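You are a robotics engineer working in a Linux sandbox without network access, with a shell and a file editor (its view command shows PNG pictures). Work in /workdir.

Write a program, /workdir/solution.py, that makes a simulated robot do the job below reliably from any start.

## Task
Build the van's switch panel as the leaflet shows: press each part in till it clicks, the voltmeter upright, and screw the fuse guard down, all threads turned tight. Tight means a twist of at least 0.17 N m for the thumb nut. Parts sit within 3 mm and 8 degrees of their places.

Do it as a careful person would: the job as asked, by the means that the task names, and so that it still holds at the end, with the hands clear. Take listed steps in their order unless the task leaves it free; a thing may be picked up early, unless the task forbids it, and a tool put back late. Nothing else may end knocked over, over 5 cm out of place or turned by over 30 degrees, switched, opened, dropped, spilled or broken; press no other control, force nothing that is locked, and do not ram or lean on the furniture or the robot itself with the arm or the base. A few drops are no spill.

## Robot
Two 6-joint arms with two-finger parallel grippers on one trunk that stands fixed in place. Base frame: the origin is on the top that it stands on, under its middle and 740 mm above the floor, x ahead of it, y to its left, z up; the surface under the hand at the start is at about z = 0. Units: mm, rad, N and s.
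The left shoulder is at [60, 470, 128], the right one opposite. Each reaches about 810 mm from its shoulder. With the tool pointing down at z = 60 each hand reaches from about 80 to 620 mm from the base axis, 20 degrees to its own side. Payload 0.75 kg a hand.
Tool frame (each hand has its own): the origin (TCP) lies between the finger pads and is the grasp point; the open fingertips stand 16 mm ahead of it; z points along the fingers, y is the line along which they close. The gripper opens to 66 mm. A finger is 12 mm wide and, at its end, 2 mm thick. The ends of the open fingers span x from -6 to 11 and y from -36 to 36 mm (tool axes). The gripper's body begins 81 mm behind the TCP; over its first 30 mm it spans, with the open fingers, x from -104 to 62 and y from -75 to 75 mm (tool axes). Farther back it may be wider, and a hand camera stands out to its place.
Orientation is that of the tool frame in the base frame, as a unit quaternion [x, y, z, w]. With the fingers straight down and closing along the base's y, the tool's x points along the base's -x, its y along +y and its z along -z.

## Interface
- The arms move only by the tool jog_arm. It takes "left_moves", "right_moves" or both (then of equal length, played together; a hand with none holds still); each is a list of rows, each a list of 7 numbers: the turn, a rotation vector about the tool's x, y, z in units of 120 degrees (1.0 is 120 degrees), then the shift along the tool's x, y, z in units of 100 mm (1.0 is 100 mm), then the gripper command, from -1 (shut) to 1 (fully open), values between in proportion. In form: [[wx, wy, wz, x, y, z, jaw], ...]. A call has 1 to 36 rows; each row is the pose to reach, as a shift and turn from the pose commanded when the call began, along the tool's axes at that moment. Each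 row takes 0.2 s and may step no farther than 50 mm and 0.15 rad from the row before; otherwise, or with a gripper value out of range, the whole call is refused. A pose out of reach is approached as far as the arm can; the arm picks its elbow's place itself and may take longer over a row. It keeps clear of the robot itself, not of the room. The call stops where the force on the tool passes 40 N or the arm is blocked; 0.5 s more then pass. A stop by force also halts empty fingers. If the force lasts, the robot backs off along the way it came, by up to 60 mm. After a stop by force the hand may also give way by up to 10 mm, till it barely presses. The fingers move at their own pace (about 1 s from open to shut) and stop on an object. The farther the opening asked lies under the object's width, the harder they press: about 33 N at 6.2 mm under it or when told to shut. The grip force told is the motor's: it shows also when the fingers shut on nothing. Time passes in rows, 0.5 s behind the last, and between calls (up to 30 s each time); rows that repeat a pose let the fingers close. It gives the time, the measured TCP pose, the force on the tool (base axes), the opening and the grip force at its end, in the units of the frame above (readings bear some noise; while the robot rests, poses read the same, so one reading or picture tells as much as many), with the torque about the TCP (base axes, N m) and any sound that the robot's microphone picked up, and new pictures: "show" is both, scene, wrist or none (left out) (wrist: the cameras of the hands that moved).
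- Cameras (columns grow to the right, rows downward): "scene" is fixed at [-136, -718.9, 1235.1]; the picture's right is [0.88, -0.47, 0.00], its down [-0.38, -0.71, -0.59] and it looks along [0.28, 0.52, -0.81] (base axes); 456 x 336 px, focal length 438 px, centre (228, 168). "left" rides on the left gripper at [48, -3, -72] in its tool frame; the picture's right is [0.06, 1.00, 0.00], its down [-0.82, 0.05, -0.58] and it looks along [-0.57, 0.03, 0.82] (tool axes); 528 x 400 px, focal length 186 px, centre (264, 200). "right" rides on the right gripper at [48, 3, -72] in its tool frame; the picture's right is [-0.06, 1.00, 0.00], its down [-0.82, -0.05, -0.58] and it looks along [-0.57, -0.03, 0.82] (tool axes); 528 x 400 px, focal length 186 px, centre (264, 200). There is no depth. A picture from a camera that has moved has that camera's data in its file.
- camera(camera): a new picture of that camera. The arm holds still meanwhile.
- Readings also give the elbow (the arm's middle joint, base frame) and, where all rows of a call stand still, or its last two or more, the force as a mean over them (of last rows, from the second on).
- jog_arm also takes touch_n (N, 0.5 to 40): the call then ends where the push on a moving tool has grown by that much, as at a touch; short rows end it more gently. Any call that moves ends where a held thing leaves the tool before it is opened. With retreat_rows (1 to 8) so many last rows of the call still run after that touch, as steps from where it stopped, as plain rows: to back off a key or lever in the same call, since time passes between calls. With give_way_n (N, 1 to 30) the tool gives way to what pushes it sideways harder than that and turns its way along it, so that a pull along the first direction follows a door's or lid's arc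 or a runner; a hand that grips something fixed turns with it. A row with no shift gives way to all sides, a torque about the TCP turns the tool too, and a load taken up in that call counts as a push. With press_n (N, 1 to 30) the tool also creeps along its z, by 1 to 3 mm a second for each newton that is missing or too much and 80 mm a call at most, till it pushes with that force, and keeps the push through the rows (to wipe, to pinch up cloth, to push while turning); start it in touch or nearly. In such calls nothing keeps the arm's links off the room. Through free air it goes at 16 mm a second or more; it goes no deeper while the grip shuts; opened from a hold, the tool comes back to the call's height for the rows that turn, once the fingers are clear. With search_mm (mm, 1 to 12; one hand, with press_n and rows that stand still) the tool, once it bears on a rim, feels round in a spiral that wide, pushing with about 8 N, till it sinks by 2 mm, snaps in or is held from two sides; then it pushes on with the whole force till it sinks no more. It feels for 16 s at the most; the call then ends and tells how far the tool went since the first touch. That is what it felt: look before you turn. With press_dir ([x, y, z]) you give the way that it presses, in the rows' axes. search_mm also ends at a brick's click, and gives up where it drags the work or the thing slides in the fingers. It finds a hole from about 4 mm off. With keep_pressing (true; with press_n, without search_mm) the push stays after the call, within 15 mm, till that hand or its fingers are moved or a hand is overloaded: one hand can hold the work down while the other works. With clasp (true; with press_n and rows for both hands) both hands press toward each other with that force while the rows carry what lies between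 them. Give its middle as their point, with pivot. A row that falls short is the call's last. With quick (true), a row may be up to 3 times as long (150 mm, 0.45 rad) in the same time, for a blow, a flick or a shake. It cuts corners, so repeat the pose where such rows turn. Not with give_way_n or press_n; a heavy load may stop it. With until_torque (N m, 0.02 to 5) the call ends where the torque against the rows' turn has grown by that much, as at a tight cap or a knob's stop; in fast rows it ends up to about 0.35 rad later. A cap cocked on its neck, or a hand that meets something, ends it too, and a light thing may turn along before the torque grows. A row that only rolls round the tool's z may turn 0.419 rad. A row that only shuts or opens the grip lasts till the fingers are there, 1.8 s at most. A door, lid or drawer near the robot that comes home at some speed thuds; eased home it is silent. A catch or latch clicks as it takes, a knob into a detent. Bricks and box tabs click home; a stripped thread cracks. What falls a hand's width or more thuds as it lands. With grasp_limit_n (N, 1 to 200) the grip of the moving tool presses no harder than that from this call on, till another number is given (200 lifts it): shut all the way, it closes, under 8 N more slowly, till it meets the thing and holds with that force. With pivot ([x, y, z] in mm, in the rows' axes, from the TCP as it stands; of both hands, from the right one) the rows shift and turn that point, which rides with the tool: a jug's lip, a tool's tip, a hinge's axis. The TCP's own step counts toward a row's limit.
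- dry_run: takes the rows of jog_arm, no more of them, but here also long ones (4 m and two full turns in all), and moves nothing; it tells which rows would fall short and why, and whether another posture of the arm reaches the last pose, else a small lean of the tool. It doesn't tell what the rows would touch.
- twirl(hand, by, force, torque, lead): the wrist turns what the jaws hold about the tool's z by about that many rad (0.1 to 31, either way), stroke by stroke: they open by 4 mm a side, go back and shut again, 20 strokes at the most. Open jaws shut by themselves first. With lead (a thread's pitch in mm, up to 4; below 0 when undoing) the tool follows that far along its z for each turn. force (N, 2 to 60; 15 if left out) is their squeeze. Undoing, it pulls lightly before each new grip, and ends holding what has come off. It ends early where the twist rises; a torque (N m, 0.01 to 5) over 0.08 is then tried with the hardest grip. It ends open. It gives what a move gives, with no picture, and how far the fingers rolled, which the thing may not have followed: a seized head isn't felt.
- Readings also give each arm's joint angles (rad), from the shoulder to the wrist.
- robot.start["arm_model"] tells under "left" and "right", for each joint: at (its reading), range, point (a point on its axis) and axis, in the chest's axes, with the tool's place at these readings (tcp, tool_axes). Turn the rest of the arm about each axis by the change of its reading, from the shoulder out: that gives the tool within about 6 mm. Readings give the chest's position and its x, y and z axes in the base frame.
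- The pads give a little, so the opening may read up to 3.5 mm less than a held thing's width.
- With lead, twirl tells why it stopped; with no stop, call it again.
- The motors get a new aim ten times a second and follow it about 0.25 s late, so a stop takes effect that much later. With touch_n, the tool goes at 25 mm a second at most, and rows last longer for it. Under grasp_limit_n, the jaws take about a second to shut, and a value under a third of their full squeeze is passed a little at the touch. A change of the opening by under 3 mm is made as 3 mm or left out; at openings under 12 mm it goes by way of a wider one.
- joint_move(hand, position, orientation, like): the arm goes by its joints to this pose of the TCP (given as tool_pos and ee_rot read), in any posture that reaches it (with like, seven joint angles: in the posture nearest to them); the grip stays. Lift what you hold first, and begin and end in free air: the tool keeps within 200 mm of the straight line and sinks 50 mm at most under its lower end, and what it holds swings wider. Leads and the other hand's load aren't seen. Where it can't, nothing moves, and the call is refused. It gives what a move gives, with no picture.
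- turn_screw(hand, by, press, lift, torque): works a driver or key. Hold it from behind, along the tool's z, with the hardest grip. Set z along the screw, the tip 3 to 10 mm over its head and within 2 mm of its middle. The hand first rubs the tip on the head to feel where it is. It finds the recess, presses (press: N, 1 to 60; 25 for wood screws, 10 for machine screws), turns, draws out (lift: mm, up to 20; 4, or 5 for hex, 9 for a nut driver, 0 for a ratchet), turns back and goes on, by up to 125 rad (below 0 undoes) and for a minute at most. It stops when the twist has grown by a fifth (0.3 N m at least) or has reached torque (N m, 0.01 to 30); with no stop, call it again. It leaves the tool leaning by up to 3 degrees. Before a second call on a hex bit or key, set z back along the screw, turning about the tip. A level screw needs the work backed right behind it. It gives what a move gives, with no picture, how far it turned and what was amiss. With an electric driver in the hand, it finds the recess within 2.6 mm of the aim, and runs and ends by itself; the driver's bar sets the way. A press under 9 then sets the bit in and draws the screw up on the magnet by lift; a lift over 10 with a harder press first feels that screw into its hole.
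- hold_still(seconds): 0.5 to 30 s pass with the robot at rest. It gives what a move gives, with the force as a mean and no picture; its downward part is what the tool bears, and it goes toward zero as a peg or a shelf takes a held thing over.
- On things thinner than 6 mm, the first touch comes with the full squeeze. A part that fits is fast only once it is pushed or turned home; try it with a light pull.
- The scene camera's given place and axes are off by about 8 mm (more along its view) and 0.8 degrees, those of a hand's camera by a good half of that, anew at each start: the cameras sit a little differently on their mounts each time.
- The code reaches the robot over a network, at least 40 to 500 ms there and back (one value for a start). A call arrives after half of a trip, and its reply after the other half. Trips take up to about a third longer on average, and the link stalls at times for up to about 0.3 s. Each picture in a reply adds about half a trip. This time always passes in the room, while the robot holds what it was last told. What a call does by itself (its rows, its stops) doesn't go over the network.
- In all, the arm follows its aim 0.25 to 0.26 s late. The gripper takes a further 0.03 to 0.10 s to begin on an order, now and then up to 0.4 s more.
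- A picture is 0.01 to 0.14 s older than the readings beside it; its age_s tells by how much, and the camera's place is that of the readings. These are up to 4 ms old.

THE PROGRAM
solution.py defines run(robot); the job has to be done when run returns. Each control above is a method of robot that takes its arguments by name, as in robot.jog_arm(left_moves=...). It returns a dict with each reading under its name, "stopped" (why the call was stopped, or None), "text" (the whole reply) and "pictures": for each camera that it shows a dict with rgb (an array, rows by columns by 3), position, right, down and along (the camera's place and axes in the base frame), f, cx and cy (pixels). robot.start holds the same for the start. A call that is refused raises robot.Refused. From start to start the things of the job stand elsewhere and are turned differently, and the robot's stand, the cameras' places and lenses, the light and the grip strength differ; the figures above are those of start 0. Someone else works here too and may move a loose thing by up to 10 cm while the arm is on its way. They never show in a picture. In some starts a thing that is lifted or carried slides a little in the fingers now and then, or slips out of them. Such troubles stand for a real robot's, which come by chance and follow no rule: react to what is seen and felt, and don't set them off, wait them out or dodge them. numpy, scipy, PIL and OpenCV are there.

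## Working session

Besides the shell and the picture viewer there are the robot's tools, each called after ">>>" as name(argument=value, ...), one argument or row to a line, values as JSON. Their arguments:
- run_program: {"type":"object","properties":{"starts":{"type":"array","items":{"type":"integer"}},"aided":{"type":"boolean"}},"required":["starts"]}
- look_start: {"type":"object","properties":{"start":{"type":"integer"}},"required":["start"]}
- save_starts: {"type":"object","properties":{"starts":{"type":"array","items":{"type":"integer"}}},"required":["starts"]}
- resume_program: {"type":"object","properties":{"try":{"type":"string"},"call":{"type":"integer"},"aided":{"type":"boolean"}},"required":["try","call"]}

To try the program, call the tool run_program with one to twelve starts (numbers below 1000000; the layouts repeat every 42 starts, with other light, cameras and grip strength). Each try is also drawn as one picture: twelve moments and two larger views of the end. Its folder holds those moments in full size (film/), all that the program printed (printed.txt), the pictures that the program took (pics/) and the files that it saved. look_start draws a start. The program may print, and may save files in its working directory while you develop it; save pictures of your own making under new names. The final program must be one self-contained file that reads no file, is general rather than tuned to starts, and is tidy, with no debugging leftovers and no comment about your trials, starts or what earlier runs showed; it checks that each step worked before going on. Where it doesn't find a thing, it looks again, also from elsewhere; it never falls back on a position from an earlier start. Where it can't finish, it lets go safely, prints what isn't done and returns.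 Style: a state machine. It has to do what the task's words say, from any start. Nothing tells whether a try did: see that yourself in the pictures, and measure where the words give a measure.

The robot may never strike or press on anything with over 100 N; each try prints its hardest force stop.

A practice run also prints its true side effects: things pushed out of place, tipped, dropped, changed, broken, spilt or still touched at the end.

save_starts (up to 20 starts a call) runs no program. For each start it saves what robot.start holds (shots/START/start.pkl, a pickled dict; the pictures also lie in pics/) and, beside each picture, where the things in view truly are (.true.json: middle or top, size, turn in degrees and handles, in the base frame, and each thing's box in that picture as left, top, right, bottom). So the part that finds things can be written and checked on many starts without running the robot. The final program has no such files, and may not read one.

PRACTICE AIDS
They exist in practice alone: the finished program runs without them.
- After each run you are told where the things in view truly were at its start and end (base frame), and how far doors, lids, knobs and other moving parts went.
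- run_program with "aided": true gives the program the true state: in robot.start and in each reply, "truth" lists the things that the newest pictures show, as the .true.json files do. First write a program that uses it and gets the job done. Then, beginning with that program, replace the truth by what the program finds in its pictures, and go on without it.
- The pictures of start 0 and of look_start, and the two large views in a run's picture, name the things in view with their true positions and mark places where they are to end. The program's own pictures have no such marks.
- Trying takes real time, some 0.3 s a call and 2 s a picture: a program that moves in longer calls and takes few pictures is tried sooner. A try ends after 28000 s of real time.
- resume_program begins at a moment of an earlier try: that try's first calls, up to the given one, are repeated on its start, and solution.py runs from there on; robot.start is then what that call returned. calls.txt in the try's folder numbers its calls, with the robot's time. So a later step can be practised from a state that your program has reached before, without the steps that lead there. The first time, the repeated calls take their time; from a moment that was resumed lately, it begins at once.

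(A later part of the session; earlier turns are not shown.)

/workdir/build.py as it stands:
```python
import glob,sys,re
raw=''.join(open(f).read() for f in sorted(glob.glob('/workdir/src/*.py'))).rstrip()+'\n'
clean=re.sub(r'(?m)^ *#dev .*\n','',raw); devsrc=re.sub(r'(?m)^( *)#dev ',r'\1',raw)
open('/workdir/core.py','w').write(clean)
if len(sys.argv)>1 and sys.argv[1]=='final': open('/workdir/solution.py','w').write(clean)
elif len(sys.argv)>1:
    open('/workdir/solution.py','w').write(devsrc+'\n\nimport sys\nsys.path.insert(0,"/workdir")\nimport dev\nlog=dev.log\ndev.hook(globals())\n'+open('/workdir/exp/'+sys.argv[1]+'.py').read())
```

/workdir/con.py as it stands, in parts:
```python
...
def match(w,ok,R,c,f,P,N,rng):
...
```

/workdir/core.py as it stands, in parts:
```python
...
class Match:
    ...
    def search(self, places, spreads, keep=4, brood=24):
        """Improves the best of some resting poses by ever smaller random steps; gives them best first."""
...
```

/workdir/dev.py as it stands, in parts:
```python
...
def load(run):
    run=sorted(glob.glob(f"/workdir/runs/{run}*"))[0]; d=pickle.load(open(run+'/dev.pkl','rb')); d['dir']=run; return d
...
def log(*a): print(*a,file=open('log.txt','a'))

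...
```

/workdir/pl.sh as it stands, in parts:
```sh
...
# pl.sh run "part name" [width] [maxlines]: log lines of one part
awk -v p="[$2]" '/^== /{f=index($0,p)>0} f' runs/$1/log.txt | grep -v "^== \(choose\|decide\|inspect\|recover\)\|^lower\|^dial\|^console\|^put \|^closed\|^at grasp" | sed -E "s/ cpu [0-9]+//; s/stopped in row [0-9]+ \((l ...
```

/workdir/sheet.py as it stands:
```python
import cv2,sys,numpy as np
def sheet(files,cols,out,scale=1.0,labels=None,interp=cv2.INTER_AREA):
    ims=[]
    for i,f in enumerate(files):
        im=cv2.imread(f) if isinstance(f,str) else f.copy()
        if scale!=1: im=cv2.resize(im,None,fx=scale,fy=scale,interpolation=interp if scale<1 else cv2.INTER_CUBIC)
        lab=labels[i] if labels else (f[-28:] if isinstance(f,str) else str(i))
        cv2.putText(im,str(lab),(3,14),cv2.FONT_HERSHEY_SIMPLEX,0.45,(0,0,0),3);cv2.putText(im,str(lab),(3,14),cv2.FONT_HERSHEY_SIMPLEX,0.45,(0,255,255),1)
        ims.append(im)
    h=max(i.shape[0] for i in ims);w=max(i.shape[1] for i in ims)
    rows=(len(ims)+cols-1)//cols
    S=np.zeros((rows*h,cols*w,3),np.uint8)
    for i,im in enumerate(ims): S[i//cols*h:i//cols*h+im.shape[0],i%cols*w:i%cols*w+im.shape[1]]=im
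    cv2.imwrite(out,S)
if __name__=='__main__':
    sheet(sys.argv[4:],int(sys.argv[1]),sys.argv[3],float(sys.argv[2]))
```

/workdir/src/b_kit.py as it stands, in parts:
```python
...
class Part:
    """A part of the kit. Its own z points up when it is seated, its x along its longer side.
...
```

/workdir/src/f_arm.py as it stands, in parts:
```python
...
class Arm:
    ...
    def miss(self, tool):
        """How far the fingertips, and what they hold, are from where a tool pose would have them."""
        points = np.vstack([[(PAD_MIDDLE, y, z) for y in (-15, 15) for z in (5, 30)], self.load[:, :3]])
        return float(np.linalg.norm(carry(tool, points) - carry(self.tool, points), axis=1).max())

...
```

```bash
cd /workdir
for s in 108 118 123 46; do echo "--- $s"; grep RESULT runs/043_start$s/log.txt | sed -E 's/np.float64//g; s/truth //g; s/RESULT //; s/\[\[3[0-9. ,-]*\]\]//' | cut -c1-150 | head -34; done
```

```text
--- 108
0 (0, 0, 0) 0.4 [-46.  49.  63.] yaw 90.0 tilt 0 [] 
1 (0, 0, 0) 2.2 [-46.  49.  65.] yaw 90.0 tilt 1 [] 
2 (0, 0, 0) 3.2 [-45.  49.  66.] yaw 90.0 tilt 0 [] 
3 (0, 0, 0.8) 19.0 [-46.  50.  82.] yaw 91.0 tilt 0 [] 
4 retry 2.0 [-46.  49.  65.] yaw 90.0 tilt 0 [] 
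4 (0, 0, -0.8) 24.3 [-46.  49.  87.] yaw 89.0 tilt 0 [] 
5 retry 14.8 [-46.  50.  78.] yaw 90.0 tilt 1 [] 
5 retry 21.8 [-46.  49.  84.] yaw 90.0 tilt 0 [] 
5 retry 1.5 [-46.  49.  64.] yaw 90.0 tilt 0 [] 
5 (1.5, 0, 0) 2.3 [-46.  50.  65.] yaw 90.0 tilt 1 [] 
6 (-1.5, 0, 0) 24.3 [-46.  48.  87.] yaw 90.0 tilt 1 [] 
7 retry 6.3 [-46.  50.  69.] yaw 90.0 tilt 1 [] 
7 retry 0.7 [-46.  49.  63.] yaw 90.0 tilt 0 [] 
7 (0, 0, 1.4) 25.2 [-47.  49.  88.] yaw 92.0 tilt 1 [] 
8 retry 18.6 [-46.  49.  82.] yaw 90.0 tilt 1 [] 
8 retry 0.6 [-46.  49.  63.] yaw 90.0 tilt 0 [] 
8 (0, 0, -1.4) 25.3 [-45.  49.  88.] yaw 89.0 tilt 1 [] 
9 retry 0.9 [-46.  49.  64.] yaw 90.0 tilt 0 [] 
9 (0, 1.5, 0) 0.4 [-47.  49.  63.] yaw 90.0 tilt 0 [] 
10 (0, -1.5, 0) 2.8 [-45.  49.  65.] yaw 90.0 tilt 0 [] 
11 (2.5, 0, 0) 25.3 [-46.  51.  88.] yaw 90.0 tilt 0 [] 
12 retry 24.5 [-45.  49.  87.] yaw 90.0 tilt 0 [] 
12 retry 22.2 [-46.  50.  85.] yaw 90.0 tilt 1 [] 
12 retry 1.3 [-46.  49.  64.] yaw -90.0 tilt 1 [] 
12 (-2.5, 0, 0) 1.8 [-46.  48.  64.] yaw -90.0 tilt 0 [] 
13 (0, 0, 2.2) 25.2 [-47.  49.  89.] yaw -88.0 tilt 0 [] 
14 retry -0.8 [-46.  49.  62.] yaw -90.0 tilt 0 [] 
14 (0, 0, -2.2) 25.7 [-44.  51.  89.] yaw -93.0 tilt 0 [] 
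15 retry 24.6 [-46.  50.  87.] yaw -90.0 tilt 0 [] 
15 retry 24.5 [-46.  50.  87.] yaw -90.0 tilt 0 [] 
15 retry 1.1 [-46.  49.  64.] yaw -90.0 tilt 0 [] 
15 (0, 0, 0) 0.5 [-45.  49.  63.] yaw -90.0 tilt 0 [] 
--- 118
0 (0, 0, 0) 0.6 [-46.  49.  63.] yaw -90.0 tilt 0 [] 
1 (0, 0, 0) -0.1 [-46.  50.  62.] yaw -90.0 tilt 0 [] 
2 (0, 0, 0) 0.5 [-46.  49.  63.] yaw -90.0 tilt 1 [] 
3 (0, 0, 0.8) 24.5 [-46.  50.  87.] yaw -90.0 tilt 0 [] 
4 retry 0.9 [-46.  49.  63.] yaw -90.0 tilt 0 [] 
4 (0, 0, -0.8) 24.6 [-46.  50.  87.] yaw -91.0 tilt 0 [] 
5 retry 15.1 [-45.  50.  78.] yaw -90.0 tilt 0 [] 
5 retry 0.3 [-46.  49.  63.] yaw -90.0 tilt 0 [] 
5 (1.5, 0, 0) 0.2 [-46.  50.  63.] yaw -90.0 tilt 0 [] 
6 (-1.5, 0, 0) 26.0 [-46.  50.  89.] yaw -90.0 tilt 0 [] 
7 retry 1.4 [-47.  50.  64.] yaw -90.0 tilt 0 [] 
7 (0, 0, 1.4) 24.7 [-47.  49.  88.] yaw -89.0 tilt 0 [] 
8 retry 0.7 [-46.  49.  63.] yaw -90.0 tilt 0 [] 
8 (0, 0, -1.4) 18.9 [-44.  50.  84.] yaw -91.0 tilt 4 [] 
9 retry 27.1 [-45.  45.  90.] yaw -90.0 tilt 1 [] 
9 retry 26.3 [-46.  45.  89.] yaw -90.0 tilt 1 [] 
9 retry 3.2 [-46.  50.  65.] yaw -90.0 tilt 1 [] 
9 (0, 1.5, 0) 0.1 [-47.  49.  62.] yaw -90.0 tilt 0 [] 
10 (0, -1.5, 0) 1.3 [-45.  50.  64.] yaw -90.0 tilt 0 [] 
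11 (2.5, 0, 0) 26.9 [-47.  53.  89.] yaw -90.0 tilt 1 [] 
12 retry 24.6 [-45.  50.  87.] yaw -90.0 tilt 0 [] 
12 retry 15.1 [-46.  50.  77.] yaw -90.0 tilt 0 [] 
12 retry 20.3 [-46.  50.  82.] yaw -90.0 tilt 1 [] 
12 retry -0.3 [-46.  49.  62.] yaw -90.0 tilt 0 [] 
12 (-2.5, 0, 0) 26.6 [-46.  54.  89.] yaw -90.0 tilt 0 [] 
13 retry 2.2 [-46.  50.  65.] yaw -90.0 tilt 0 [] 
13 (0, 0, 2.2) 25.0 [-43.  50.  88.] yaw -88.0 tilt 1 [] 
14 retry 0.9 [-46.  50.  65.] yaw -90.0 tilt 1 [] 
14 (0, 0, -2.2) 25.9 [-48.  51.  89.] yaw -92.0 tilt 0 [] 
15 retry 1.5 [-46.  50.  65.] yaw -90.0 tilt 1 [] 
15 (0, 0, 0) 13.8 [-46.  49.  77.] yaw -90.0 tilt 1 [] 
16 retry 24.0 [-46.  50.  87.] yaw -90.0 tilt 0 [] 
16 retry 2.6 [-46.  50.  65.] yaw -90.0 tilt 0 [] 
--- 123
0 (0, 0, 0) 1.9 [-46.  50.  65.] yaw -90.0 tilt 1 [] 
1 (0, 0, 0) 24.5 [-45.  50.  87.] yaw -90.0 tilt 1 [((-1.0), '[-46.  49.  62.] yaw -90.0 tilt 0')] 
2 (0, 0, 0) 0.5 [-46.  49.  64.] yaw -90.0 tilt 0 [] 
3 (0, 0, 0.8) 0.7 [-46.  49.  64.] yaw -90.0 tilt 0 [] 
4 (0, 0, -0.8) 24.5 [-45.  50.  88.] yaw -91.0 tilt 0 [((-1.6), '[-46.  49.  62.] yaw -90.0 tilt 0')] 
5 (1.5, 0, 0) 1.6 [-46.  50.  65.] yaw -90.0 tilt 1 [] 
6 (-1.5, 0, 0) 0.9 [-46.  49.  65.] yaw -90.0 tilt 1 [] 
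7 (0, 0, 1.4) 23.6 [-46.  50.  87.] yaw -89.0 tilt 0 [((-1.5), '[-46.  50.  62.] yaw -90.0 tilt 0')] 
8 (0, 0, -1.4) 25.1 [-45.  52.  90.] yaw -92.0 tilt 1 [((16.4), '[-44.  49.  80.] yaw -91.0 tilt 6'), ((-1.9), '[-47.  48.  64.] yaw -90.0 tilt 1')] 
9 (0, 1.5, 0) 0.9 [-47.  48.  64.] yaw -90.0 tilt 0 [] 
10 (0, -1.5, 0) 24.5 [-46.  49.  88.] yaw -90.0 tilt 0 [((-0.6), '[-47.  48.  63.] yaw -90.0 tilt 0')] 
11 (2.5, 0, 0) 23.8 [-46.  50.  87.] yaw -90.0 tilt 0 [((0.4), '[-47.  49.  64.] yaw -90.0 tilt 1')] 
12 (-2.5, 0, 0) 24.7 [-45.  47.  89.] yaw -91.0 tilt 1 [((-1.0), '[-46.  49.  63.] yaw -90.0 tilt 0')] 
13 (0, 0, 2.2) 24.9 [-46.  50.  89.] yaw -88.0 tilt 1 [((-0.8), '[-47.  49.  65.] yaw -90.0 tilt 1')] 
14 (0, 0, -2.2) 22.7 [-45.  52.  89.] yaw -92.0 tilt 1 [((9.7), '[-44.  48.  80.] yaw -92.0 tilt 6'), ((2.5), '[-46.  48.  67.] yaw -90.0 tilt 3')] 
15 (0, 0, 0) 1.6 [-46.  49.  66.] yaw -90.0 tilt 1 [] 
--- 46
0 (0, 0, 0) 0.7 [-46.  49.  63.] yaw -90.0 tilt 0 [] 
1 (0, 0, 0) 0.8 [-46.  49.  63.] yaw -90.0 tilt 0 [] 
2 (0, 0, 0) 23.0 [-46.  51.  88.] yaw -90.0 tilt 0 [] 
3 retry 26.4 [-45.  53.  92.] yaw -91.0 tilt 0 [] 
3 retry 24.1 [-46.  53.  89.] yaw -91.0 tilt 1 [] 
3 retry 2.1 [-46.  50.  65.] yaw -90.0 tilt 0 [] 
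3 (0, 0, 0.8) 24.5 [-46.  50.  87.] yaw -90.0 tilt 0 [] 
4 retry 1.9 [-45.  49.  64.] yaw -90.0 tilt 0 [] 
4 (0, 0, -0.8) 1.8 [-46.  49.  64.] yaw -90.0 tilt 0 [] 
5 (1.5, 0, 0) 24.7 [-45.  49.  87.] yaw -90.0 tilt 0 [] 
6 retry 0.4 [-46.  50.  63.] yaw -90.0 tilt 0 [] 
6 (-1.5, 0, 0) 1.6 [-47.  50.  64.] yaw -90.0 tilt 0 [] 
7 (0, 0, 1.4) 22.7 [-45.  50.  87.] yaw -89.0 tilt 2 [] 
8 retry 1.1 [-46.  50.  64.] yaw -90.0 tilt 0 [] 
8 (0, 0, -1.4) 25.5 [-46.  48.  88.] yaw -91.0 tilt 0 [] 
9 retry 1.9 [-46.  49.  65.] yaw -90.0 tilt 0 [] 
9 (0, 1.5, 0) 25.0 [-45.  48.  88.] yaw -90.0 tilt 0 [] 
10 retry 23.7 [-45.  49.  87.] yaw -90.0 tilt 0 [] 
10 retry 5.9 [-46.  50.  69.] yaw -90.0 tilt 0 [] 
10 retry 1.0 [-46.  49.  64.] yaw -90.0 tilt 0 [] 
10 (0, -1.5, 0) 21.8 [-46.  49.  85.] yaw -90.0 tilt 0 [] 
11 retry 14.4 [-46.  49.  77.] yaw -90.0 tilt 0 [] 
11 retry 0.4 [-46.  49.  70.] yaw -90.0 tilt 0 [] 
11 (2.5, 0, 0) 23.2 [-46.  47.  89.] yaw -91.0 tilt 0 [] 
12 retry 23.3 [-46.  45.  89.] yaw -91.0 tilt 0 [] 
12 retry 16.1 [-45.  44.  89.] yaw -90.0 tilt 1 [] 
12 retry 26.7 [-45.  56.  89.] yaw -90.0 tilt 1 [] 
12 retry 27.3 [-46.  54.  89.] yaw -90.0 tilt 0 [] 
12 retry 1.3 [-46.  50.  65.] yaw -90.0 tilt 0 [] 
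12 (-2.5, 0, 0) 26.2 [-46.  54.  89.] yaw -90.0 tilt 0 [] 
13 retry 25.9 [-46.  48.  88.] yaw -90.0 tilt 1 [] 
13 retry 27.7 [-46.  46.  89.] yaw -90.0 tilt 0 [] 
13 retry 10.1 [-46.  50.  72.] yaw 90.0 tilt 0 [] 
13 retry 29.0 [-46.  56.  89.] yaw 90.0 tilt 0 [] 
```

```bash
cd /workdir && f() { grep -v "^lower\|^MISS\|^console\|^AIM\|^reply\|^SHORT" runs/043_start$1/log.txt | sed -E 's/np.float64//g; s/ cpu [0-9]+//; s/ +/ /g' | cut -c1-165; }; f 120 | awk '/SETBACK it did not find/{n++} n>=3' | head -42; echo ------; f 115 | sed -n '/== locate/,$p' | head -32
```

```text
SETBACK it did not find its way in
== recover [guard] call 110 t 352.0 view 53
== decide [guard] call 114 t 358.2 view 53
hand v53 q 0.54 [-43.3 50.7 117.5] [-0. -0. 0. 0.26 0.03 0.21] 25.1 truth [-43. 51. 119.] yaw 90.0 tilt 1
decide 3.0 [-195. -120. 9.] 3.1948739209587873
== put_down [guard] call 115 t 358.2 view 54
hand v54 q 0.19 [-195.8 -120.8 29.3] [ 0. 0. -0. 0.12 -0.03 0.09] 25.1 truth [-195. -120. 31.] yaw 90.0 tilt 1
put [-0.13 -0.68 -0.6 ] [-0.9 -0.8 1.9]
== choose [guard] call 122 t 372.3 view 55
== locate [guard] call 122 t 372.3 view 55
close v55 q 0.18 [-195.6 -121.1 10.6] [-0.3 0.27 1.55] 0 truth [-195. -121. 9.] yaw 90.0 tilt 0
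found guard 0.42 [ 174.1 -220.98 18.28] 3
SETBACK it is not where it was seen
== recover [guard] call 126 t 391.8 view 58
== choose [guard] call 130 t 398.6 view 58
== locate [guard] call 130 t 398.6 view 58
close v58 q -0.72 [ 158.8 -214.1 15.8] [-15.33 6.85 -2.46] 4 truth [-195. -121. 9.] yaw 90.0 tilt 0
SETBACK it is not where it was seen
== recover [guard] call 134 t 416.5 view 61
== choose [guard] call 138 t 423.4 view 61
== survey [guard] call 138 t 423.4 view 61
lost: ['guard']
== choose [guard] call 161 t 524.4 view 81
== survey [guard] call 161 t 524.4 view 81
found guard 0.21 [ 277.61 -583.95 -5.42] 0
lost: []
== choose [guard] call 184 t 621.2 view 101
== locate [guard] call 184 t 621.2 view 101
close v101 q 0.39 [ 281.9 -587.4 -8.5] [ 4.33 -3.49 -3.05] 0 truth [-195. -121. 9.] yaw 90.0 tilt 0
== pick [guard] call 190 t 652.8 view 104
plan 3.9 right tilt 20 lean 20 False 6
pre v104 q 0.45 [ 282. -587. -8.5] [0.06 0.48 0.01] truth [-195. -121. 9.] yaw 90.0 tilt 0
at grasp 2.0 [ 0.82 -0.95 1.28] [ 0.2 -0.4 5.3]
closed 0.0 26.108278787244103 [-0.08 -1.1 1.17]
SETBACK the fingers did not close on it
== recover [guard] call 203 t 676.5 view 105
== choose [guard] call 207 t 682.6 view 105
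== locate [guard] call 207 t 682.6 view 105
close v105 q 0.44 [ 282.1 -587.3 -8.5] [ 0.16 -0.33 -0. ] 0 truth [-195. -121. 9.] yaw 90.0 tilt 0
== pick [guard] call 212 t 705.8 view 108
plan 4.3 right tilt 0 lean 0 False 6
pre v108 q 0.47 [ 282.1 -587.2 -8.6] [-0.1 0.14 -0.05] truth [-195. -121. 9.] yaw 90.0 tilt 0
------
== locate [guard] call 47 t 208.1 view 40
close v40 q 0.48 [ 138.9 -352.7 17.7] [ 1.13 -0.3 2.65] 4 
== pick [guard] call 52 t 262.8 view 43
plan 0.2 right tilt 12 lean 8 True 10.0
pre v43 q 0.42 [ 138.4 -353.5 17.9] [-0.36 -0.4 -0.08] truth [ 138. -354. 17.] yaw 167.0 tilt 5
at grasp 1.2 [-0.54 0.81 -0.52] [0. 1.1 0.8]
closed 24.9 26.0 [-0.95 -0.16 -1.72]
== decide [guard] call 61 t 282.9 view 44
hand v44 q 0.26 [ 139.2 -353.8 48.7] [-0. -0. 0. -0.04 -0.19 -0.04] 24.9 truth [ 139. -354. 49.] yaw 167.0 tilt 4
decide 0.1 [-46. 49.5 62. ] 11.57847681879017
== insert [guard] call 62 t 282.9 view 45
hand v45 q 0.48 [-46.6 48. 91.2] [-0.01 0. 0.01 -0.01 -0.15 -0. ] 24.9 truth [-47. 49. 92.] yaw -90.0 tilt 0
RESULT 0 (0, 0, 0) 0.2 truth [-46. 49. 62.] yaw -90.0 tilt 1 [] [[340.0, 30.0, 45.0]]
== decide [guard] call 82 t 310.5 view 47
hand v47 q 0.34 [-46.4 48.1 89.5] [-0. 0. 0. -0.09 -0.05 -0.11] 24.9 truth [-47. 48. 90.] yaw -90.0 tilt 1
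decide 0.1 [-46. 49.5 62. ] 11.72414675760495
== insert [guard] call 83 t 310.5 view 48
hand v48 q 0.41 [-46.7 49. 91.9] [-0.01 0. 0.01 -0.07 -0.08 -0.08] 24.9 truth [-47. 49. 92.] yaw -90.0 tilt 1
hand v50 q 0.17 [-46.2 48.9 61.1] [ 0.01 -0. -0.01 -0.01 -0.32 0.01] 25.0 truth [-46. 50. 62.] yaw -90.0 tilt 0
RESULT 1 (0, 0, 0) 24.5 truth [-45. 50. 87.] yaw -91.0 tilt 1 [((-0.8), 'truth [-46. 50. 62.] yaw -90.0 tilt 0')] [[340.0, 30.0, 45.0]]
== decide [guard] call 95 t 340.1 view 51
hand v51 q 0.32 [-46.8 51.3 94.8] [ 0. 0. -0. -0.04 0.21 -0.08] 24.9 truth [-47. 52. 96.] yaw -91.0 tilt 1
decide 0.1 [-46. 49.5 62. ] 11.737120807035671
== insert [guard] call 96 t 340.1 view 52
hand v52 q 0.36 [-46.4 49.6 92. ] [-0. 0. 0. -0.06 0.04 -0.08] 24.9 truth [-47. 50. 92.] yaw -90.0 tilt 2
hand v54 q 0.20 [-46.4 49.2 61.5] [ 0.01 -0. -0.01 -0.06 -0.31 -0.05] 24.9 truth [-47. 50. 62.] yaw -90.0 tilt 0
RESULT 2 (0, 0, 0) 21.8 truth [-46. 50. 85.] yaw -90.0 tilt 1 [((-0.5), 'truth [-47. 50. 62.] yaw -90.0 tilt 0')] [[340.0, 30.0, 45.0]]
== decide [guard] call 112 t 374.6 view 55
hand v55 q 0.27 [-46.7 51.4 99. ] [-0. 0. 0. -0.05 0.17 -0.08] 24.9 truth [-47. 52. 100.] yaw -90.0 tilt 3
decide 0.1 [-46. 49.5 62. ] 11.814366771645172
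== insert [guard] call 113 t 374.6 view 56
hand v56 q 0.28 [-46.5 49.3 91. ] [-0.01 0. 0.01 -0.01 0.15 -0.03] 24.9 truth [-47. 50. 92.] yaw -91.0 tilt 3
```

```bash
cd /workdir && f() { grep -v "^lower\|^MISS\|^console\|^AIM\|^reply\|^SHORT" runs/043_start$1/log.txt | sed -E 's/np.float64//g; s/ cpu [0-9]+//; s/ +/ /g' | cut -c1-165; }; f 93 | awk '/SETBACK it did not find/{n++} n>=2' | grep -v "^== \(choose\|recover\|decide\)" | head -48
```

```text
SETBACK it did not find its way in
hand v108 q 0.33 [-54.7 41. 107. ] [ 0. 0. -0. -0.02 -0.17 -0.01] 25.0 truth [-55. 45. 109.] yaw 85.0 tilt 4
decide 5.0 [-195. -120. 13.] 3.3490482201784393
== put_down [guard] call 350 t 760.1 view 109
hand v109 q 0.19 [-195.5 -119.7 32.6] [ 0.01 0. -0.01 -0.01 0.11 -0.02] 25.0 truth [-195. -111. 32.] yaw 89.0 tilt 3
put [0.64 0.42 0.3 ] [0. 0.1 1.9]
== locate [guard] call 357 t 772.8 view 110
close v110 q 0.30 [-193.6 -115.7 8.9] [ 0.41 3.94 -0.07] 0 truth [-193. -111. 9.] yaw 89.0 tilt 0
found guard 0.59 [-154.37 65.94 17. ] 2
SETBACK it is not where it was seen
== locate [guard] call 365 t 797.3 view 113
close v113 q -0.39 [-159.9 71.1 15.8] [-5.51 5.19 -1.2 ] 0 truth [-193. -111. 9.] yaw 89.0 tilt 0
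SETBACK it is not where it was seen
== survey [guard] call 374 t 827.0 view 116
lost: ['guard']
== survey [guard] call 397 t 925.0 view 136
found guard 0.16 [ 271.43 -581.24 -1.1 ] 0
lost: []
== locate [guard] call 408 t 968.6 view 146
close v146 q 0.36 [ 281.4 -587.3 -8.4] [10.01 -6.08 -7.26] 0 truth [-193. -111. 9.] yaw 89.0 tilt 0
== pick [guard] call 414 t 1000.2 view 149
plan 3.4 right tilt 20 lean 20 False 6
pre v149 q 0.46 [ 281.5 -587.1 -8.5] [ 0.01 0.19 -0. ] truth [-193. -111. 9.] yaw 89.0 tilt 0
at grasp 2.1 [ 1.47 -0.07 1.18] [ 2.4 -0.3 7.7]
closed 0.0 26.03698513322323 [-0.66 -6.43 1.37]
SETBACK the fingers did not close on it
== locate [guard] call 428 t 1025.3 view 150
close v150 q 0.42 [ 269.3 -587.4 -8.7] [-12.24 -0.23 -0.23] 0 truth [-193. -111. 9.] yaw 89.0 tilt 0
== pick [guard] call 433 t 1049.1 view 153
plan 3.5 right tilt 0 lean 0 False 6
pre v153 q 0.40 [ 268.7 -587.2 -8.8] [-0.18 0.11 -0.11] truth [-193. -111. 9.] yaw 89.0 tilt 0
at grasp 0.9 [ 0.08 -0.58 0.58] [-3. 0.4 1.3]
closed 0.0 26.11283053009673 [ 0.45 -0.38 0.57]
SETBACK the fingers did not close on it
== locate [guard] call 447 t 1074.6 view 154
close v154 q 0.39 [ 281.4 -587.3 -8.4] [12.73 -0.1 0.43] 0 truth [-193. -111. 9.] yaw 89.0 tilt 0
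== pick [guard] call 452 t 1100.3 view 157
plan 3.9 right tilt 0 lean 0 False 6
SETBACK the right arm was stopped: stopped in row 24 (right hand): the force on the tool passed its limit at 54 N (the readings are from after the stop); the command
== locate [guard] call 458 t 1113.6 view 157
close v157 q 0.43 [ 281.3 -587.2 -8.3] [-0.16 0.11 0.15] 0 truth [-193. -111. 9.] yaw 89.0 tilt 0
== pick [guard] call 463 t 1137.8 view 160
plan 3.9 right tilt 0 lean 0 False 6
SETBACK the right arm was stopped: stopped in row 22 (right hand): the force on the tool passed its limit at 77 N (the readings are from after the stop); the command
== locate [guard] call 469 t 1150.9 view 160
close v160 q 0.37 [ 281.7 -587.5 -8.6] [ 0.4 -0.22 -0.37] 0 truth [-193. -111. 9.] yaw 89.0 tilt 0
== pick [guard] call 474 t 1173.5 view 163
plan 3.9 right tilt 0 lean 0 False 6
```

```bash
cd /workdir && f() { grep -v "^lower\|^MISS\|^console\|^AIM\|^reply\|^SHORT" runs/043_start$1/log.txt | sed -E 's/np.float64//g; s/ cpu [0-9]+//; s/ +/ /g' | cut -c1-150; }; f 115 | grep -B9 -A16 -m1 "SETBACK" | grep -v "^== \(choose\|recover\|decide\)"; python3 sheet.py 4 0.8 view/a.png runs/043_start120/v/0{55,56,57,70}.png runs/043_start93/v/{110,111,112,146}.png
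```

```text
hand v71 q 0.22 [-46.9 55. 99.5] [-0.01 0. 0.01 0.04 0.45 0.02] 25.2 truth [-48. 54. 98.] yaw -91.0 tilt 1
decide 5.0 [-195. 40. 13.] 8.346997081402417
== put_down [guard] call 182 t 474.1 view 72
hand v72 q 0.16 [-196.4 40.8 35. ] [ 0. 0. -0. 0.07 0.68 0.03] 25.1 truth [-197. 41. 35.] yaw -90.0 tilt 3
put [-1.94 3.22 7.83] [-1.6 -1.2 9.8]
== locate [guard] call 189 t 486.3 view 73
close v73 q -0.07 [-200.5 63.1 4.1] [-3.37 20.69 -4.88] 6 truth [-207. 40. 13.] yaw -87.0 tilt 90
SETBACK it is not where it was seen
== survey [guard] call 200 t 530.8 view 76
lost: ['guard']
== survey [guard] call 224 t 631.2 view 96
found guard 0.13 [ 131.97 -120.64 24.72] 3
lost: []
== locate [guard] call 234 t 669.1 view 105
close v105 q -0.48 [ 138.9 -102.2 25.3] [ 6.92 18.42 0.55] 8 truth [-207. 40. 13.] yaw -87.0 tilt 90
SETBACK it is not where it was seen
== survey [guard] call 242 t 696.4 view 108
found guard 0.27 [ 140.96 -138.6 6.96] 1
```

View /workdir/view/a.png

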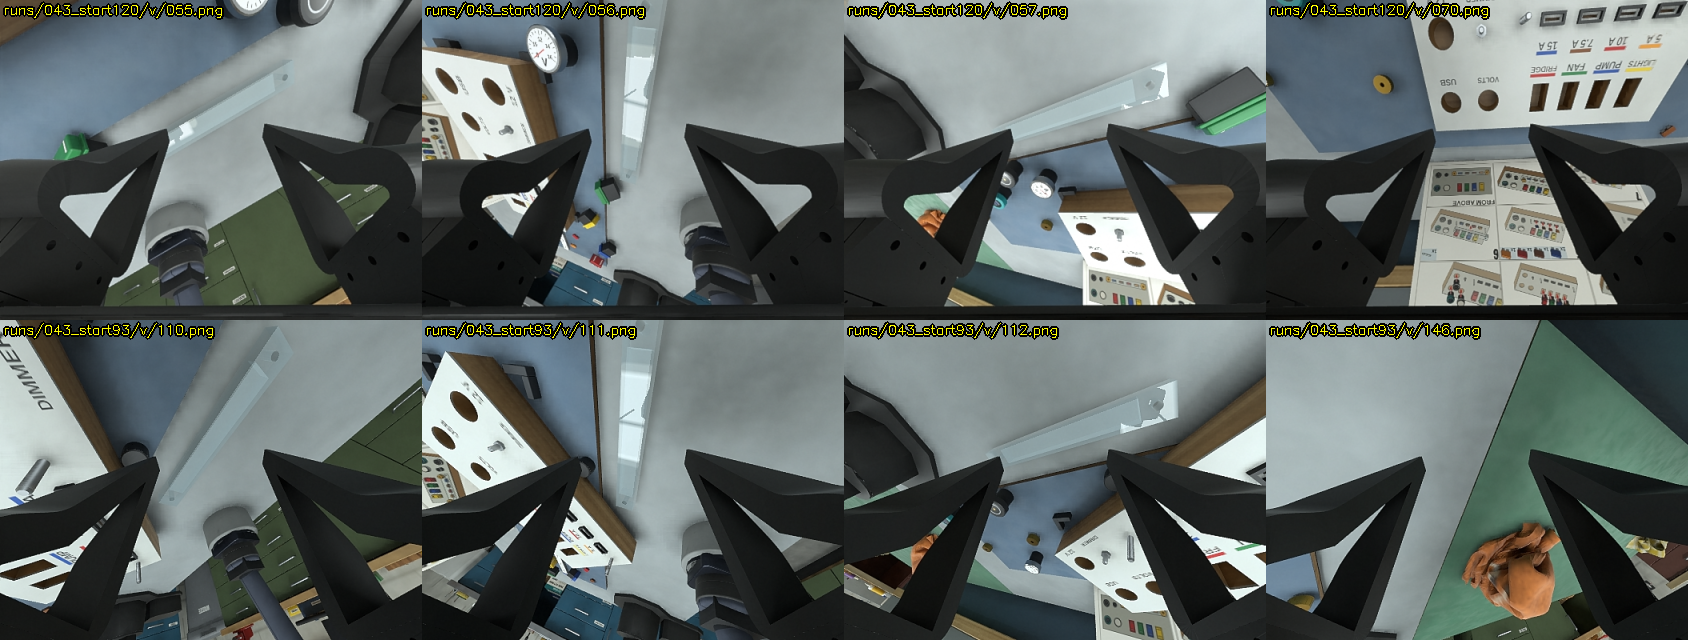

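```bash
cd /workdir && cat > solution.py <<'EOF'
def run(robot):
    def show(tag, r):
        print(tag, r.get("t"), r.get("left_tool_pos"), [(t["name"], t["centre"], t["yaw"], t["tilt"]) for t in r.get("truth", []) if t["name"] in ("fuse guard", "thumb nut", "switch console")])
    show("start", robot.start)
    show("left", robot.camera(camera="left"))
    show("scene", robot.camera(camera="scene"))
EOF
```

```text
(no output)
```

>>> resume_program(
  try="042_start108",
  call=768,
  aided=true,
)

```text
start 108: the program ran to its end; ended at 1828 s after 2 calls; force stops 0; side effects: sp nut2 is still touched; picture: runs/044_start108/film.png
truly, at the start (base frame, mm): fuse guard middle [422.0, -382.0, 18.0], turned 87.0 degrees; rocker module middle [366.0, 240.0, 21.0], turned 180.0 degrees; rocker module middle [389.0, 369.0, 21.0], turned -103.0 degrees; rocker module middle [298.0, 179.0, 21.0], turned 117.0 degrees; rocker module middle [199.0, 141.0, 21.0], turned -136.0 degrees; blade fuse middle [194.0, 195.0, 12.0], turned 141.0 degrees; blade fuse middle [420.0, 324.0, 12.0], turned -81.0 degrees; blade fuse middle [247.0, 174.0, 12.0], turned 126.0 degrees; blade fuse middle [445.0, 309.0, 12.0], turned 129.0 degrees; voltmeter middle [197.0, -46.0, 26.0], turned -27.0 degrees; charging module middle [294.0, -376.0, 26.0], turned 5.0 degrees; outlet module middle [193.0, 34.0, 26.0], turned -12.0 degrees; dimmer knob middle [230.0, -144.0, 17.0], turned -5.0 degrees; thumb nut middle [181.0, -139.0, 9.0], turned -109.0 degrees; thumb nut middle [345.0, -336.0, 16.0], turned -45.0 degrees; switch console middle [340.0, -20.0, 45.0], turned -90.0 degrees
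truly, at the end (base frame, mm): fuse guard middle [294.0, 15.0, 74.0], turned 90.0 degrees; rocker module middle [374.0, 88.0, 49.0], turned 90.0 degrees; rocker module middle [374.0, 49.0, 48.0], turned 90.0 degrees; rocker module middle [374.0, 10.0, 48.0], turned 90.0 degrees; rocker module middle [374.0, -29.0, 48.0], turned 90.0 degrees; blade fuse middle [294.0, 88.0, 56.0], turned 89.0 degrees; blade fuse middle [294.0, 49.0, 56.0], turned 90.0 degrees; voltmeter middle [374.0, -98.0, 46.0], turned -89.0 degrees; charging module middle [374.0, -150.0, 46.0], turned 13.0 degrees; outlet module middle [300.0, -150.0, 46.0], turned -144.0 degrees; dimmer knob middle [300.0, -105.0, 64.0], turned -86.0 degrees; thumb nut middle [181.0, -139.0, 9.0], turned -111.0 degrees; thumb nut middle [294.0, 120.0, 91.0], turned -41.0 degrees; switch console middle [340.0, -20.0, 45.0], turned -90.0 degrees; switch kit board middle [330.0, -20.0, 11.0], turned -90.0 degrees; switch panel leaflet middle [605.0, 64.0, 133.0], turned -88.0 degrees
start 1826.8 [292.2, 119.9, 106.0] [('fuse guard', [294.0, 15.0, 74.0], 90.0, 0), ('thumb nut', [181.0, -139.0, 9.0], -111.0, 24), ('thumb nut', [294.0, 120.0, 92.0], -41.0, 0), ('switch console', [340.0, -20.0, 45.0], -90.0, 0)]
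left None None [('fuse guard', [294.0, 15.0, 74.0], 90.0, 0), ('thumb nut', [181.0, -139.0, 9.0], -111.0, 24), ('thumb nut', [294.0, 120.0, 91.0], -41.0, 0), ('switch console', [340.0, -20.0, 45.0], -90.0, 0)]
scene None None [('fuse guard', [294.0, 15.0, 74.0], 90.0, 0), ('thumb nut', [181.0, -139.0, 9.0], -111.0, 24), ('thumb nut', [294.0, 120.0, 91.0], -41.0, 0), ('switch console', [340.0, -20.0, 45.0], -90.0, 0)]
```

```bash
cd /workdir
cat > t86.py <<'EOF'
"""guard cases: (run, kind, view ids, fitted centre, truth pose)"""
import os; os.environ['OMP_NUM_THREADS']='1'
import dev,core,glob,pickle,re,sys,numpy as np,cv2
from core import *
G=dict(vars(core)); G['Exp']=core.Job
def cases(run):
    st=''
    for line in open(f'runs/{run}/log.txt'):
        if line.startswith('=='): st=line
        m=re.match(r'(\w+) v(\d+) q (\S+) \[(.*?)\].*truth \[(.*)\] yaw (\S+) tilt (\S+)',line)
        if m and 'guard' in st:
            yield dict(run=run,kind=m[1],i=int(m[2]),q=float(m[3]),fit=np.array(m[4].split(),float),c=np.array(m[5].split(),float),yaw=float(m[6]),tilt=float(m[7]),state=st.split()[1],call=int(re.search(r'call (\d+)',st)[1]),v0=int(re.search(r'view (\d+)',st)[1]))
RUNS=[os.path.basename(os.path.dirname(x)) for a in ('027','029','041','043') for x in sorted(glob.glob(f'runs/{a}*/dev.pkl'))]
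if __name__=='__main__':
    for r in RUNS:
        out=[]
        for c in list(cases(r))[:6]:
            a=np.radians(c['yaw']); e=c['fit']-c['c']; out.append(f"{c['kind'][0]}{c['q']:.2f}:{e[0]*np.cos(a)+e[1]*np.sin(a):+.0f}")
        if out: print(r,*out)
EOF
python3 t86.py
```

```text
027_start26 c0.71:-1 p0.71:-0 h0.65:-0 h0.57:+1 s0.45:+0
027_start3 c0.53:-2 p0.58:-1 h0.44:-2 h0.49:+1 s0.34:+0
029_start46 c0.68:+1 p0.65:+2 h0.59:+3 h0.49:+2 s0.27:+1 c0.14:+1
029_start47 c0.71:+1 p0.68:+1 h0.58:+0 h0.48:+1 s0.47:-0
029_start48 c0.57:-0 p0.64:+0 h0.39:-0 h0.43:+2 h0.33:+4 s0.47:-1
029_start58 c0.59:+0 p0.68:+1 h0.50:+1 h0.53:-2 h0.39:-2 s0.41:+0
029_start62 c0.54:+1 p0.69:+0 h0.58:+1 h0.47:+1 s0.63:+1
029_start63 c0.63:-1 p0.63:-1 h0.39:-1 h0.65:-1 h0.15:-3 s0.70:+0
029_start69 c0.58:+3 p0.63:+2 h0.60:+2 h0.53:+1 h0.56:+0 s0.54:-0
029_start7 c0.52:-1 p0.61:-1 h0.53:+0 h0.56:+0 h0.39:+2 s0.54:+0
029_start70 c0.59:-1 p0.46:-1 h0.37:-1 h0.52:+1 h0.40:+1 s0.48:+0
029_start77 c0.71:-1 p0.75:-1 h0.48:-1 h0.60:+0 s0.61:-1
041_start102 c0.41:+0 p0.63:-0 h0.39:+0 h0.48:-0 s0.40:-0
041_start106 c0.44:-1 p0.39:-2 h0.14:-1 h0.40:+0 h0.31:+1 s0.41:-1
041_start107 c0.68:+1 p0.60:+0 h0.51:-1 h0.57:-1 s0.58:-2
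041_start93 c0.63:-1 p0.75:-0 h0.65:+1 h0.50:+1 s0.63:+0
041_start95 c0.70:-0 p0.85:-1 h0.61:-0 h0.61:-0 s0.44:-1
041_start97 c0.76:-0 p0.76:+0 h0.62:+0 h0.42:+0 s0.53:+1
041_start98 c0.83:+1 p0.77:+1 h0.63:+1 h0.48:+0 s0.60:+0
041_start99 c0.70:+0 p0.64:+0 h0.69:-0 h0.53:-0 s0.57:+1
043_start108 c0.68:+0 p0.85:+0 h0.61:+1 h0.62:+2 h0.66:+1 h0.60:+2
043_start109 c0.75:+0 p0.80:+0 h0.62:+1 h0.51:+1 h0.53:+0 h0.52:+0
043_start115 p0.42:-0 h0.26:-0 h0.48:+1 h0.34:-0 h0.41:+0 h0.17:+1
043_start118 p0.07:-22 c-1.14:-8 c0.75:-0 p0.84:-0 h0.72:+0 h0.58:+0
043_start120 h0.25:-0 h0.41:-1 h0.48:-1 h0.42:-1 h0.52:-1 h0.54:-0
043_start123 c0.61:-1 p0.47:-1 h0.32:-1 h0.52:+0 h0.49:-0 h0.60:-0
043_start46 c0.69:+0 p0.62:+1 h0.53:+1 h0.50:+0 h0.36:-0 h0.40:+0
043_start93 c0.62:-0 p0.75:-0 h0.65:-0 h0.61:+0 h0.57:+0 h0.61:+0
```

```bash
cd /workdir && sed -n 1,200p src/d_view.py | grep -v "^$" | head -175; cat src/g_look.py | sed -n '/def survey_postures/,$p'
```

```text
# ----------------------------------------------------------------------------------------------
# Pictures
# ----------------------------------------------------------------------------------------------
FINGER_OUTLINE = np.array([(19.6, 21.4, -35), (8.1, 3.3, 15), (8.2, 0.5, 16.4), (-2.0, 0.1, 15.6),
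                           (-20.4, 5.0, -35), (-24, 3, -55)])
def sample(image, pixels):
    """The image's values at pixel positions, which may come in an array of any shape."""
    flat = (pixels.reshape(-1, 2) - 0.5).astype(np.float32)
    grid = np.vstack([flat, np.zeros((1024 - len(flat) % 1024, 2), np.float32)])
    values = cv2.remap(image, grid.reshape(-1, 1024, 2), None, cv2.INTER_LINEAR,
                       borderMode=cv2.BORDER_REPLICATE)
    values = values.reshape(-1, *image.shape[2:])[:len(flat)]
    return values.reshape(pixels.shape[:-1] + image.shape[2:])
class View:
    """A hand camera's picture, with the arm's joints and opening when it was taken."""
    def __init__(self, picture, arm):
        self.rgb = np.asarray(picture["rgb"]).astype(np.float32)
        self.focal = picture["f"]
        self.centre = np.array([picture["cx"], picture["cy"]])
        self.arm = arm
        self.joints = arm.joints
        self.opening = arm.opening
        self.tool = arm.tool_at(self.joints)
        self.camera = self.tool @ arm.mount()
        self.free = self.beside_fingers()
    def beside_fingers(self):
        """One where the picture shows the room, zero where it shows the hand."""
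        to_camera, (rows, columns) = inverse(self.arm.mount()), self.rgb.shape[:2]
        free = np.zeros((rows, columns), np.uint8)
        free[1:-1, 1:-1] = 1
        for side, border in ((-1, -columns), (1, 2 * columns)):
            outline = self.pixels(carry(to_camera, (FINGER_OUTLINE + (0, self.opening / 2, 0)) * (1, side, 1)))
            outline = np.vstack([outline, (outline[-1, 0], rows), (border, rows), (border, outline[0, 1])])
            cv2.fillPoly(free, [np.round((outline - 0.5) * 16).astype(np.int32)], 0, shift=4)
        return cv2.erode(free, np.ones((3, 3))).astype(np.float32)
    def pixels(self, seen):
        """The pixels of points that are given in the camera's frame."""
        return self.centre + self.focal * seen[..., :2] / np.maximum(seen[..., 2:], 1.0)
    def project(self, points):
        return self.pixels(carry(inverse(self.camera), points))
    def rays(self, pixels):
        flat = (np.asarray(pixels, float) - self.centre) / self.focal
        return np.concatenate([flat, np.ones_like(flat[..., :1])], -1) @ self.camera[:3, :3].T
    def across(self, seen, along):
        """Pixels of edge points in the camera's frame, and the edge's direction and normal there."""
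        pixels = self.pixels(seen)
        tangents = unit(self.pixels(seen + 0.1 * along) - pixels)
        return pixels, tangents, np.c_[-tangents[:, 1], tangents[:, 0]]
    def slopes(self, seen, normals):
        """How pixels move along their normals as points in the camera's frame move."""
        depth = seen[:, 2:]
        return self.focal / depth * np.c_[normals, -(normals * seen[:, :2]).sum(1, keepdims=True) / depth]
def profiles(image, pixels, tangents, normals, reach):
    """Offsets across edges, every half pixel, and the image's values a pixel before and after each."""
    steps = np.arange(-reach - 1, reach + 1.01, 0.5)
    line = pixels[:, None] + steps[:, None] * normals[:, None]
    values = sum(sample(image, line + side * tangents[:, None]) for side in (-1, 0, 1)) / 3
    return steps[2:-2], values[:, :-4], values[:, 4:]
def strongest(steps, strength, reach):
    """Offset and height of each profile's best peak, near ones preferred; no peak gives zero."""
    rows = np.arange(len(strength))
    best = (strength * np.exp(-0.5 * (steps / reach) ** 2)).argmax(1).clip(1, len(steps) - 2)
    before, peak, after = (strength[rows, best + i] for i in (-1, 0, 1))
    fine = np.clip(0.5 * (before - after) / np.minimum(before - 2 * peak + after, -1e-6), -1, 1)
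    return steps[best] + 0.5 * fine, np.where((peak >= before) & (peak >= after), peak, 0)
# ----------------------------------------------------------------------------------------------
# The console as a landmark
# ----------------------------------------------------------------------------------------------
def rectangle_marks(x, y, size_x, size_y, bright_side, spacing=3.0):
    marks = []
    for nx, ny in ((1, 0), (-1, 0), (0, 1), (0, -1)):
        span = (size_y if nx else size_x) - 2
        count = max(1, int(span / spacing))
        for t in ((np.arange(count) + 0.5) / count - 0.5) * span:
            marks.append([(x + nx * size_x / 2 + abs(ny) * t, y + ny * size_y / 2 + abs(nx) * t, FACE),
                          (ny, nx, 0), (bright_side * nx, bright_side * ny, 0)])
    return marks
def circle_marks(x, y, diameter):
    angles = np.linspace(0, 2 * np.pi, 28, endpoint=False)
    return [[(x + diameter / 2 * c, y + diameter / 2 * s, FACE), (-s, c, 0), (c, s, 0)]
            for c, s in zip(np.cos(angles), np.sin(angles))]
def face_marks():
    """Points on the edges of the console's face, each with its edge's direction and its white side."""
    marks = rectangle_marks(0, 0, *CONSOLE, -1, spacing=5.0)
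    for y in COLUMNS:
        marks += rectangle_marks(ROCKER_ROW, y, *ROCKER_HOLE, 1)
        marks += rectangle_marks(6.4, y, 3.3, 31.2, 1) + rectangle_marks(-16.6, y, 3.3, 23.8, 1)
    for x, y in ROUND_HOLES.values():
        marks += circle_marks(x, y, ROUND_HOLE)
    return np.array(marks)
def finger_marks(opening):
    """Points on the fingers' outlines in the tool's frame, in the same form."""
    marks = []
    for tip, root, bright, parts in ((1, 0, (1, 0, 0), np.linspace(0.05, 0.5, 20)),
                                     (2, 3, (0, -1, 0), np.linspace(0.2, 0.7, 6)),
                                     (3, 4, (0, -1, 0), np.linspace(0.05, 0.5, 20))):
        start, along = FINGER_OUTLINE[tip] + (0, opening / 2, 0), FINGER_OUTLINE[root] - FINGER_OUTLINE[tip]
        marks += [[start + t * along, unit(along), bright] for t in parts]
    return np.vstack([marks, np.multiply(marks, (1, -1, 1))])
FACE_MARKS = face_marks()
def find_console(view):
    """Where the console lies in the view's frame, by its pattern alone: (score, pose)."""
    x, y = np.meshgrid(np.arange(-93, 94, 6.0), np.arange(-177, 178, 6.0))
    points = np.c_[x.ravel(), y.ravel(), np.full(x.size, FACE)]
    x, y = points[:, 0], points[:, 1]
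    pattern = ((abs(x) < CONSOLE[0] / 2) & (abs(y) < CONSOLE[1] / 2)).astype(float)
    for column in COLUMNS:
        pattern[(abs(x - ROCKER_ROW) < ROCKER_HOLE[0] / 2) & (abs(y - column) < ROCKER_HOLE[1] / 2)] = -0.3
        pattern[(abs(x - FUSE_ROW) < 6) & (abs(y - column) < 12.5)] = 0
    for hole_x, hole_y in ROUND_HOLES.values():
        pattern[np.hypot(x - hole_x, y - hole_y) < ROUND_HOLE / 2] = -0.3
    white = cv2.GaussianBlur(view.rgb.min(2), (0, 0), 2)
    def best_of(centre, yaws, spans, step):
        places = np.array([(a, b, 0) for a in np.arange(-spans[0], spans[0] + 1, step)
                           for b in np.arange(-spans[1], spans[1] + 1, step)]) + centre
        found = []
        for yaw in yaws:
            pixels = view.project(carry(turn_deg(2, yaw), points) + places[:, None])
            shown, seen = sample(view.free, pixels), sample(white, pixels)
            count = shown.sum(1, keepdims=True) + 1e-6
            seen = seen - (seen * shown).sum(1, keepdims=True) / count
            wanted = pattern - (pattern * shown).sum(1, keepdims=True) / count
            score = (seen * wanted * shown).sum(1) / np.sqrt(
                (seen ** 2 * shown).sum(1) * (wanted ** 2 * shown).sum(1) + 1e-6)
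            score *= np.minimum(1, 2 * count[:, 0] / len(points))
            found.append((score.max(), yaw, places[score.argmax()]))
        return max(found, key=lambda item: item[0])
    _, yaw, place = best_of(np.zeros(3), range(-20, 21, 5), (100, 160), 10)
    score, yaw, place = best_of(place, yaw + np.arange(-4, 5, 2), (9, 9), 3)
    return score, shift(*place) @ turn_deg(2, yaw)
def sight_marks(view, marks, camera, free, reach):
    """The camera's pose by known dark-to-light edges, and its covariance; None if they do not fit."""
    white, bloom, enough = view.rgb.min(2), 0.0, min(45, len(marks) // 3)
    points, along, bright = marks.transpose(1, 0, 2)
    trust = np.diag([3e4, 3e4, 3e4, 0.5, 0.5, 0.5, 20.0]) / reach ** 2
    for width in [w for w in (14, 10, 8, 6, 4, 3, 2, 2) if w <= reach]:
        seen = carry(inverse(camera), points)
        pixels, tangents, normals = view.across(seen, along @ camera[:3, :3])
        whiter = view.pixels(seen + 0.1 * bright @ camera[:3, :3]) - pixels
        normals *= np.sign((whiter * normals).sum(1, keepdims=True))
        steps, before, after = profiles(white, pixels, tangents, normals, width)
        offsets, strength = strongest(steps, after - before, width)
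        good = (profiles(free, pixels, tangents, normals, width + 1)[1].min(1) > 0.99) & (strength > 25)
        good &= seen[:, 2] > 20
        if good.sum() < enough:
            return None
        found, normals = (pixels + offsets[:, None] * normals)[good], normals[good]
        for _ in range(4):
            seen = carry(inverse(camera), points[good])
            errors = ((found - view.pixels(seen)) * normals).sum(1) - bloom
            slopes = view.slopes(seen, normals)
            jacobian = np.c_[np.cross(slopes, seen), -slopes, np.ones(len(seen))]
            weights = 1 / (1 + (5 * errors / width) ** 2) ** 2
            normal = jacobian.T @ (jacobian * weights[:, None]) + trust
            step = np.linalg.solve(normal, jacobian.T @ (weights * errors))
            camera, bloom = camera @ nudge(step), bloom + step[6]
    if (abs(errors) < 0.7).sum() < max(enough, 0.6 * len(errors)):
        return None
    return camera, np.linalg.inv(normal)[:6, :6]
def survey_postures(arm, round_):
    """Postures from which the camera sees each spot on this arm's side of the bench twice or more.

    Each further round of them looks from other places.
    """
    varied = shift(35 * np.sin(2.1 * round_), 35 * np.sin(1.3 * round_), -25 * (round_ % 3)) @ turn_deg(2, 35 * np.sin(2 * round_))
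    stands = ((-130, 60, 0), (-150, 260, 0), (-130, 470, 0), (-30, 330, 90), (20, 480, 0), (30, 300, 0),
              (90, 420, 0), (-10, 400, -90), (-130, 200, -90), (30, 90, 0))
    return [q for x, y, yaw in stands
            if (q := arm.posture(shift(x, arm.side * y, 190) @ varied @ turn_deg(2, arm.side * yaw) @ DOWN)) is not None]


def close_postures(arm, scene, part, round_):
    """Three postures from which the camera sees a part between the fingers, from well spread directions.

    Each further round of them looks from other directions.
    """
    options, spot, distance = [], part.place[:3, 3], 95.0 if part.kind == "guard" else 55.0
    leans = [(0, 0)] + list(itertools.product(range(0, 360, 60), (18, 36)))
    for (towards, degrees), back in itertools.product(leans, (distance, distance + 35)):
        if len(options) > 14 and degrees != 18:
            continue
        for yaw in range(0, 360, 30):
            tool = shift(*spot) @ turn_deg(2, 23 * round_) @ leaning(towards, degrees, yaw) @ shift(10, 0, -back)
            q = arm.posture(tool)
            if q is not None and abs(q[5]) < 2.8 and arm.slack(scene, q, FULL_OPENING, 12) > 10:
                eye = (tool @ arm.mount())[:3, 3]
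                low = spot + [(x, y, -3) for x in (-12, 12) for y in (-12, 12)]
                hidden = (scene.depths(eye, low - eye).min(0) < 0.88).mean()
                cost = 0.004 * degrees + 0.004 * (back - distance) + hidden + 0.02 * abs(lean(unit(eye - spot)) - 28)
                cost += 3 * max(0, q[2] - 2.15)
                options.append((cost, unit(eye - spot), q))
    chosen = []
    while options and len(chosen) < 3:
        chosen.append(min(options, key=lambda option: option[0] + 0.02 * abs(option[2] - arm.joints).sum()
                          - min([0.7] + [length(option[1] - other[1]) for other in chosen])))
        options = [option for option in options if option is not chosen[-1]]
    return sorted((q for _, _, q in chosen), key=lambda q: q[5] * (1 if arm.joints[5] < 0 else -1))
```

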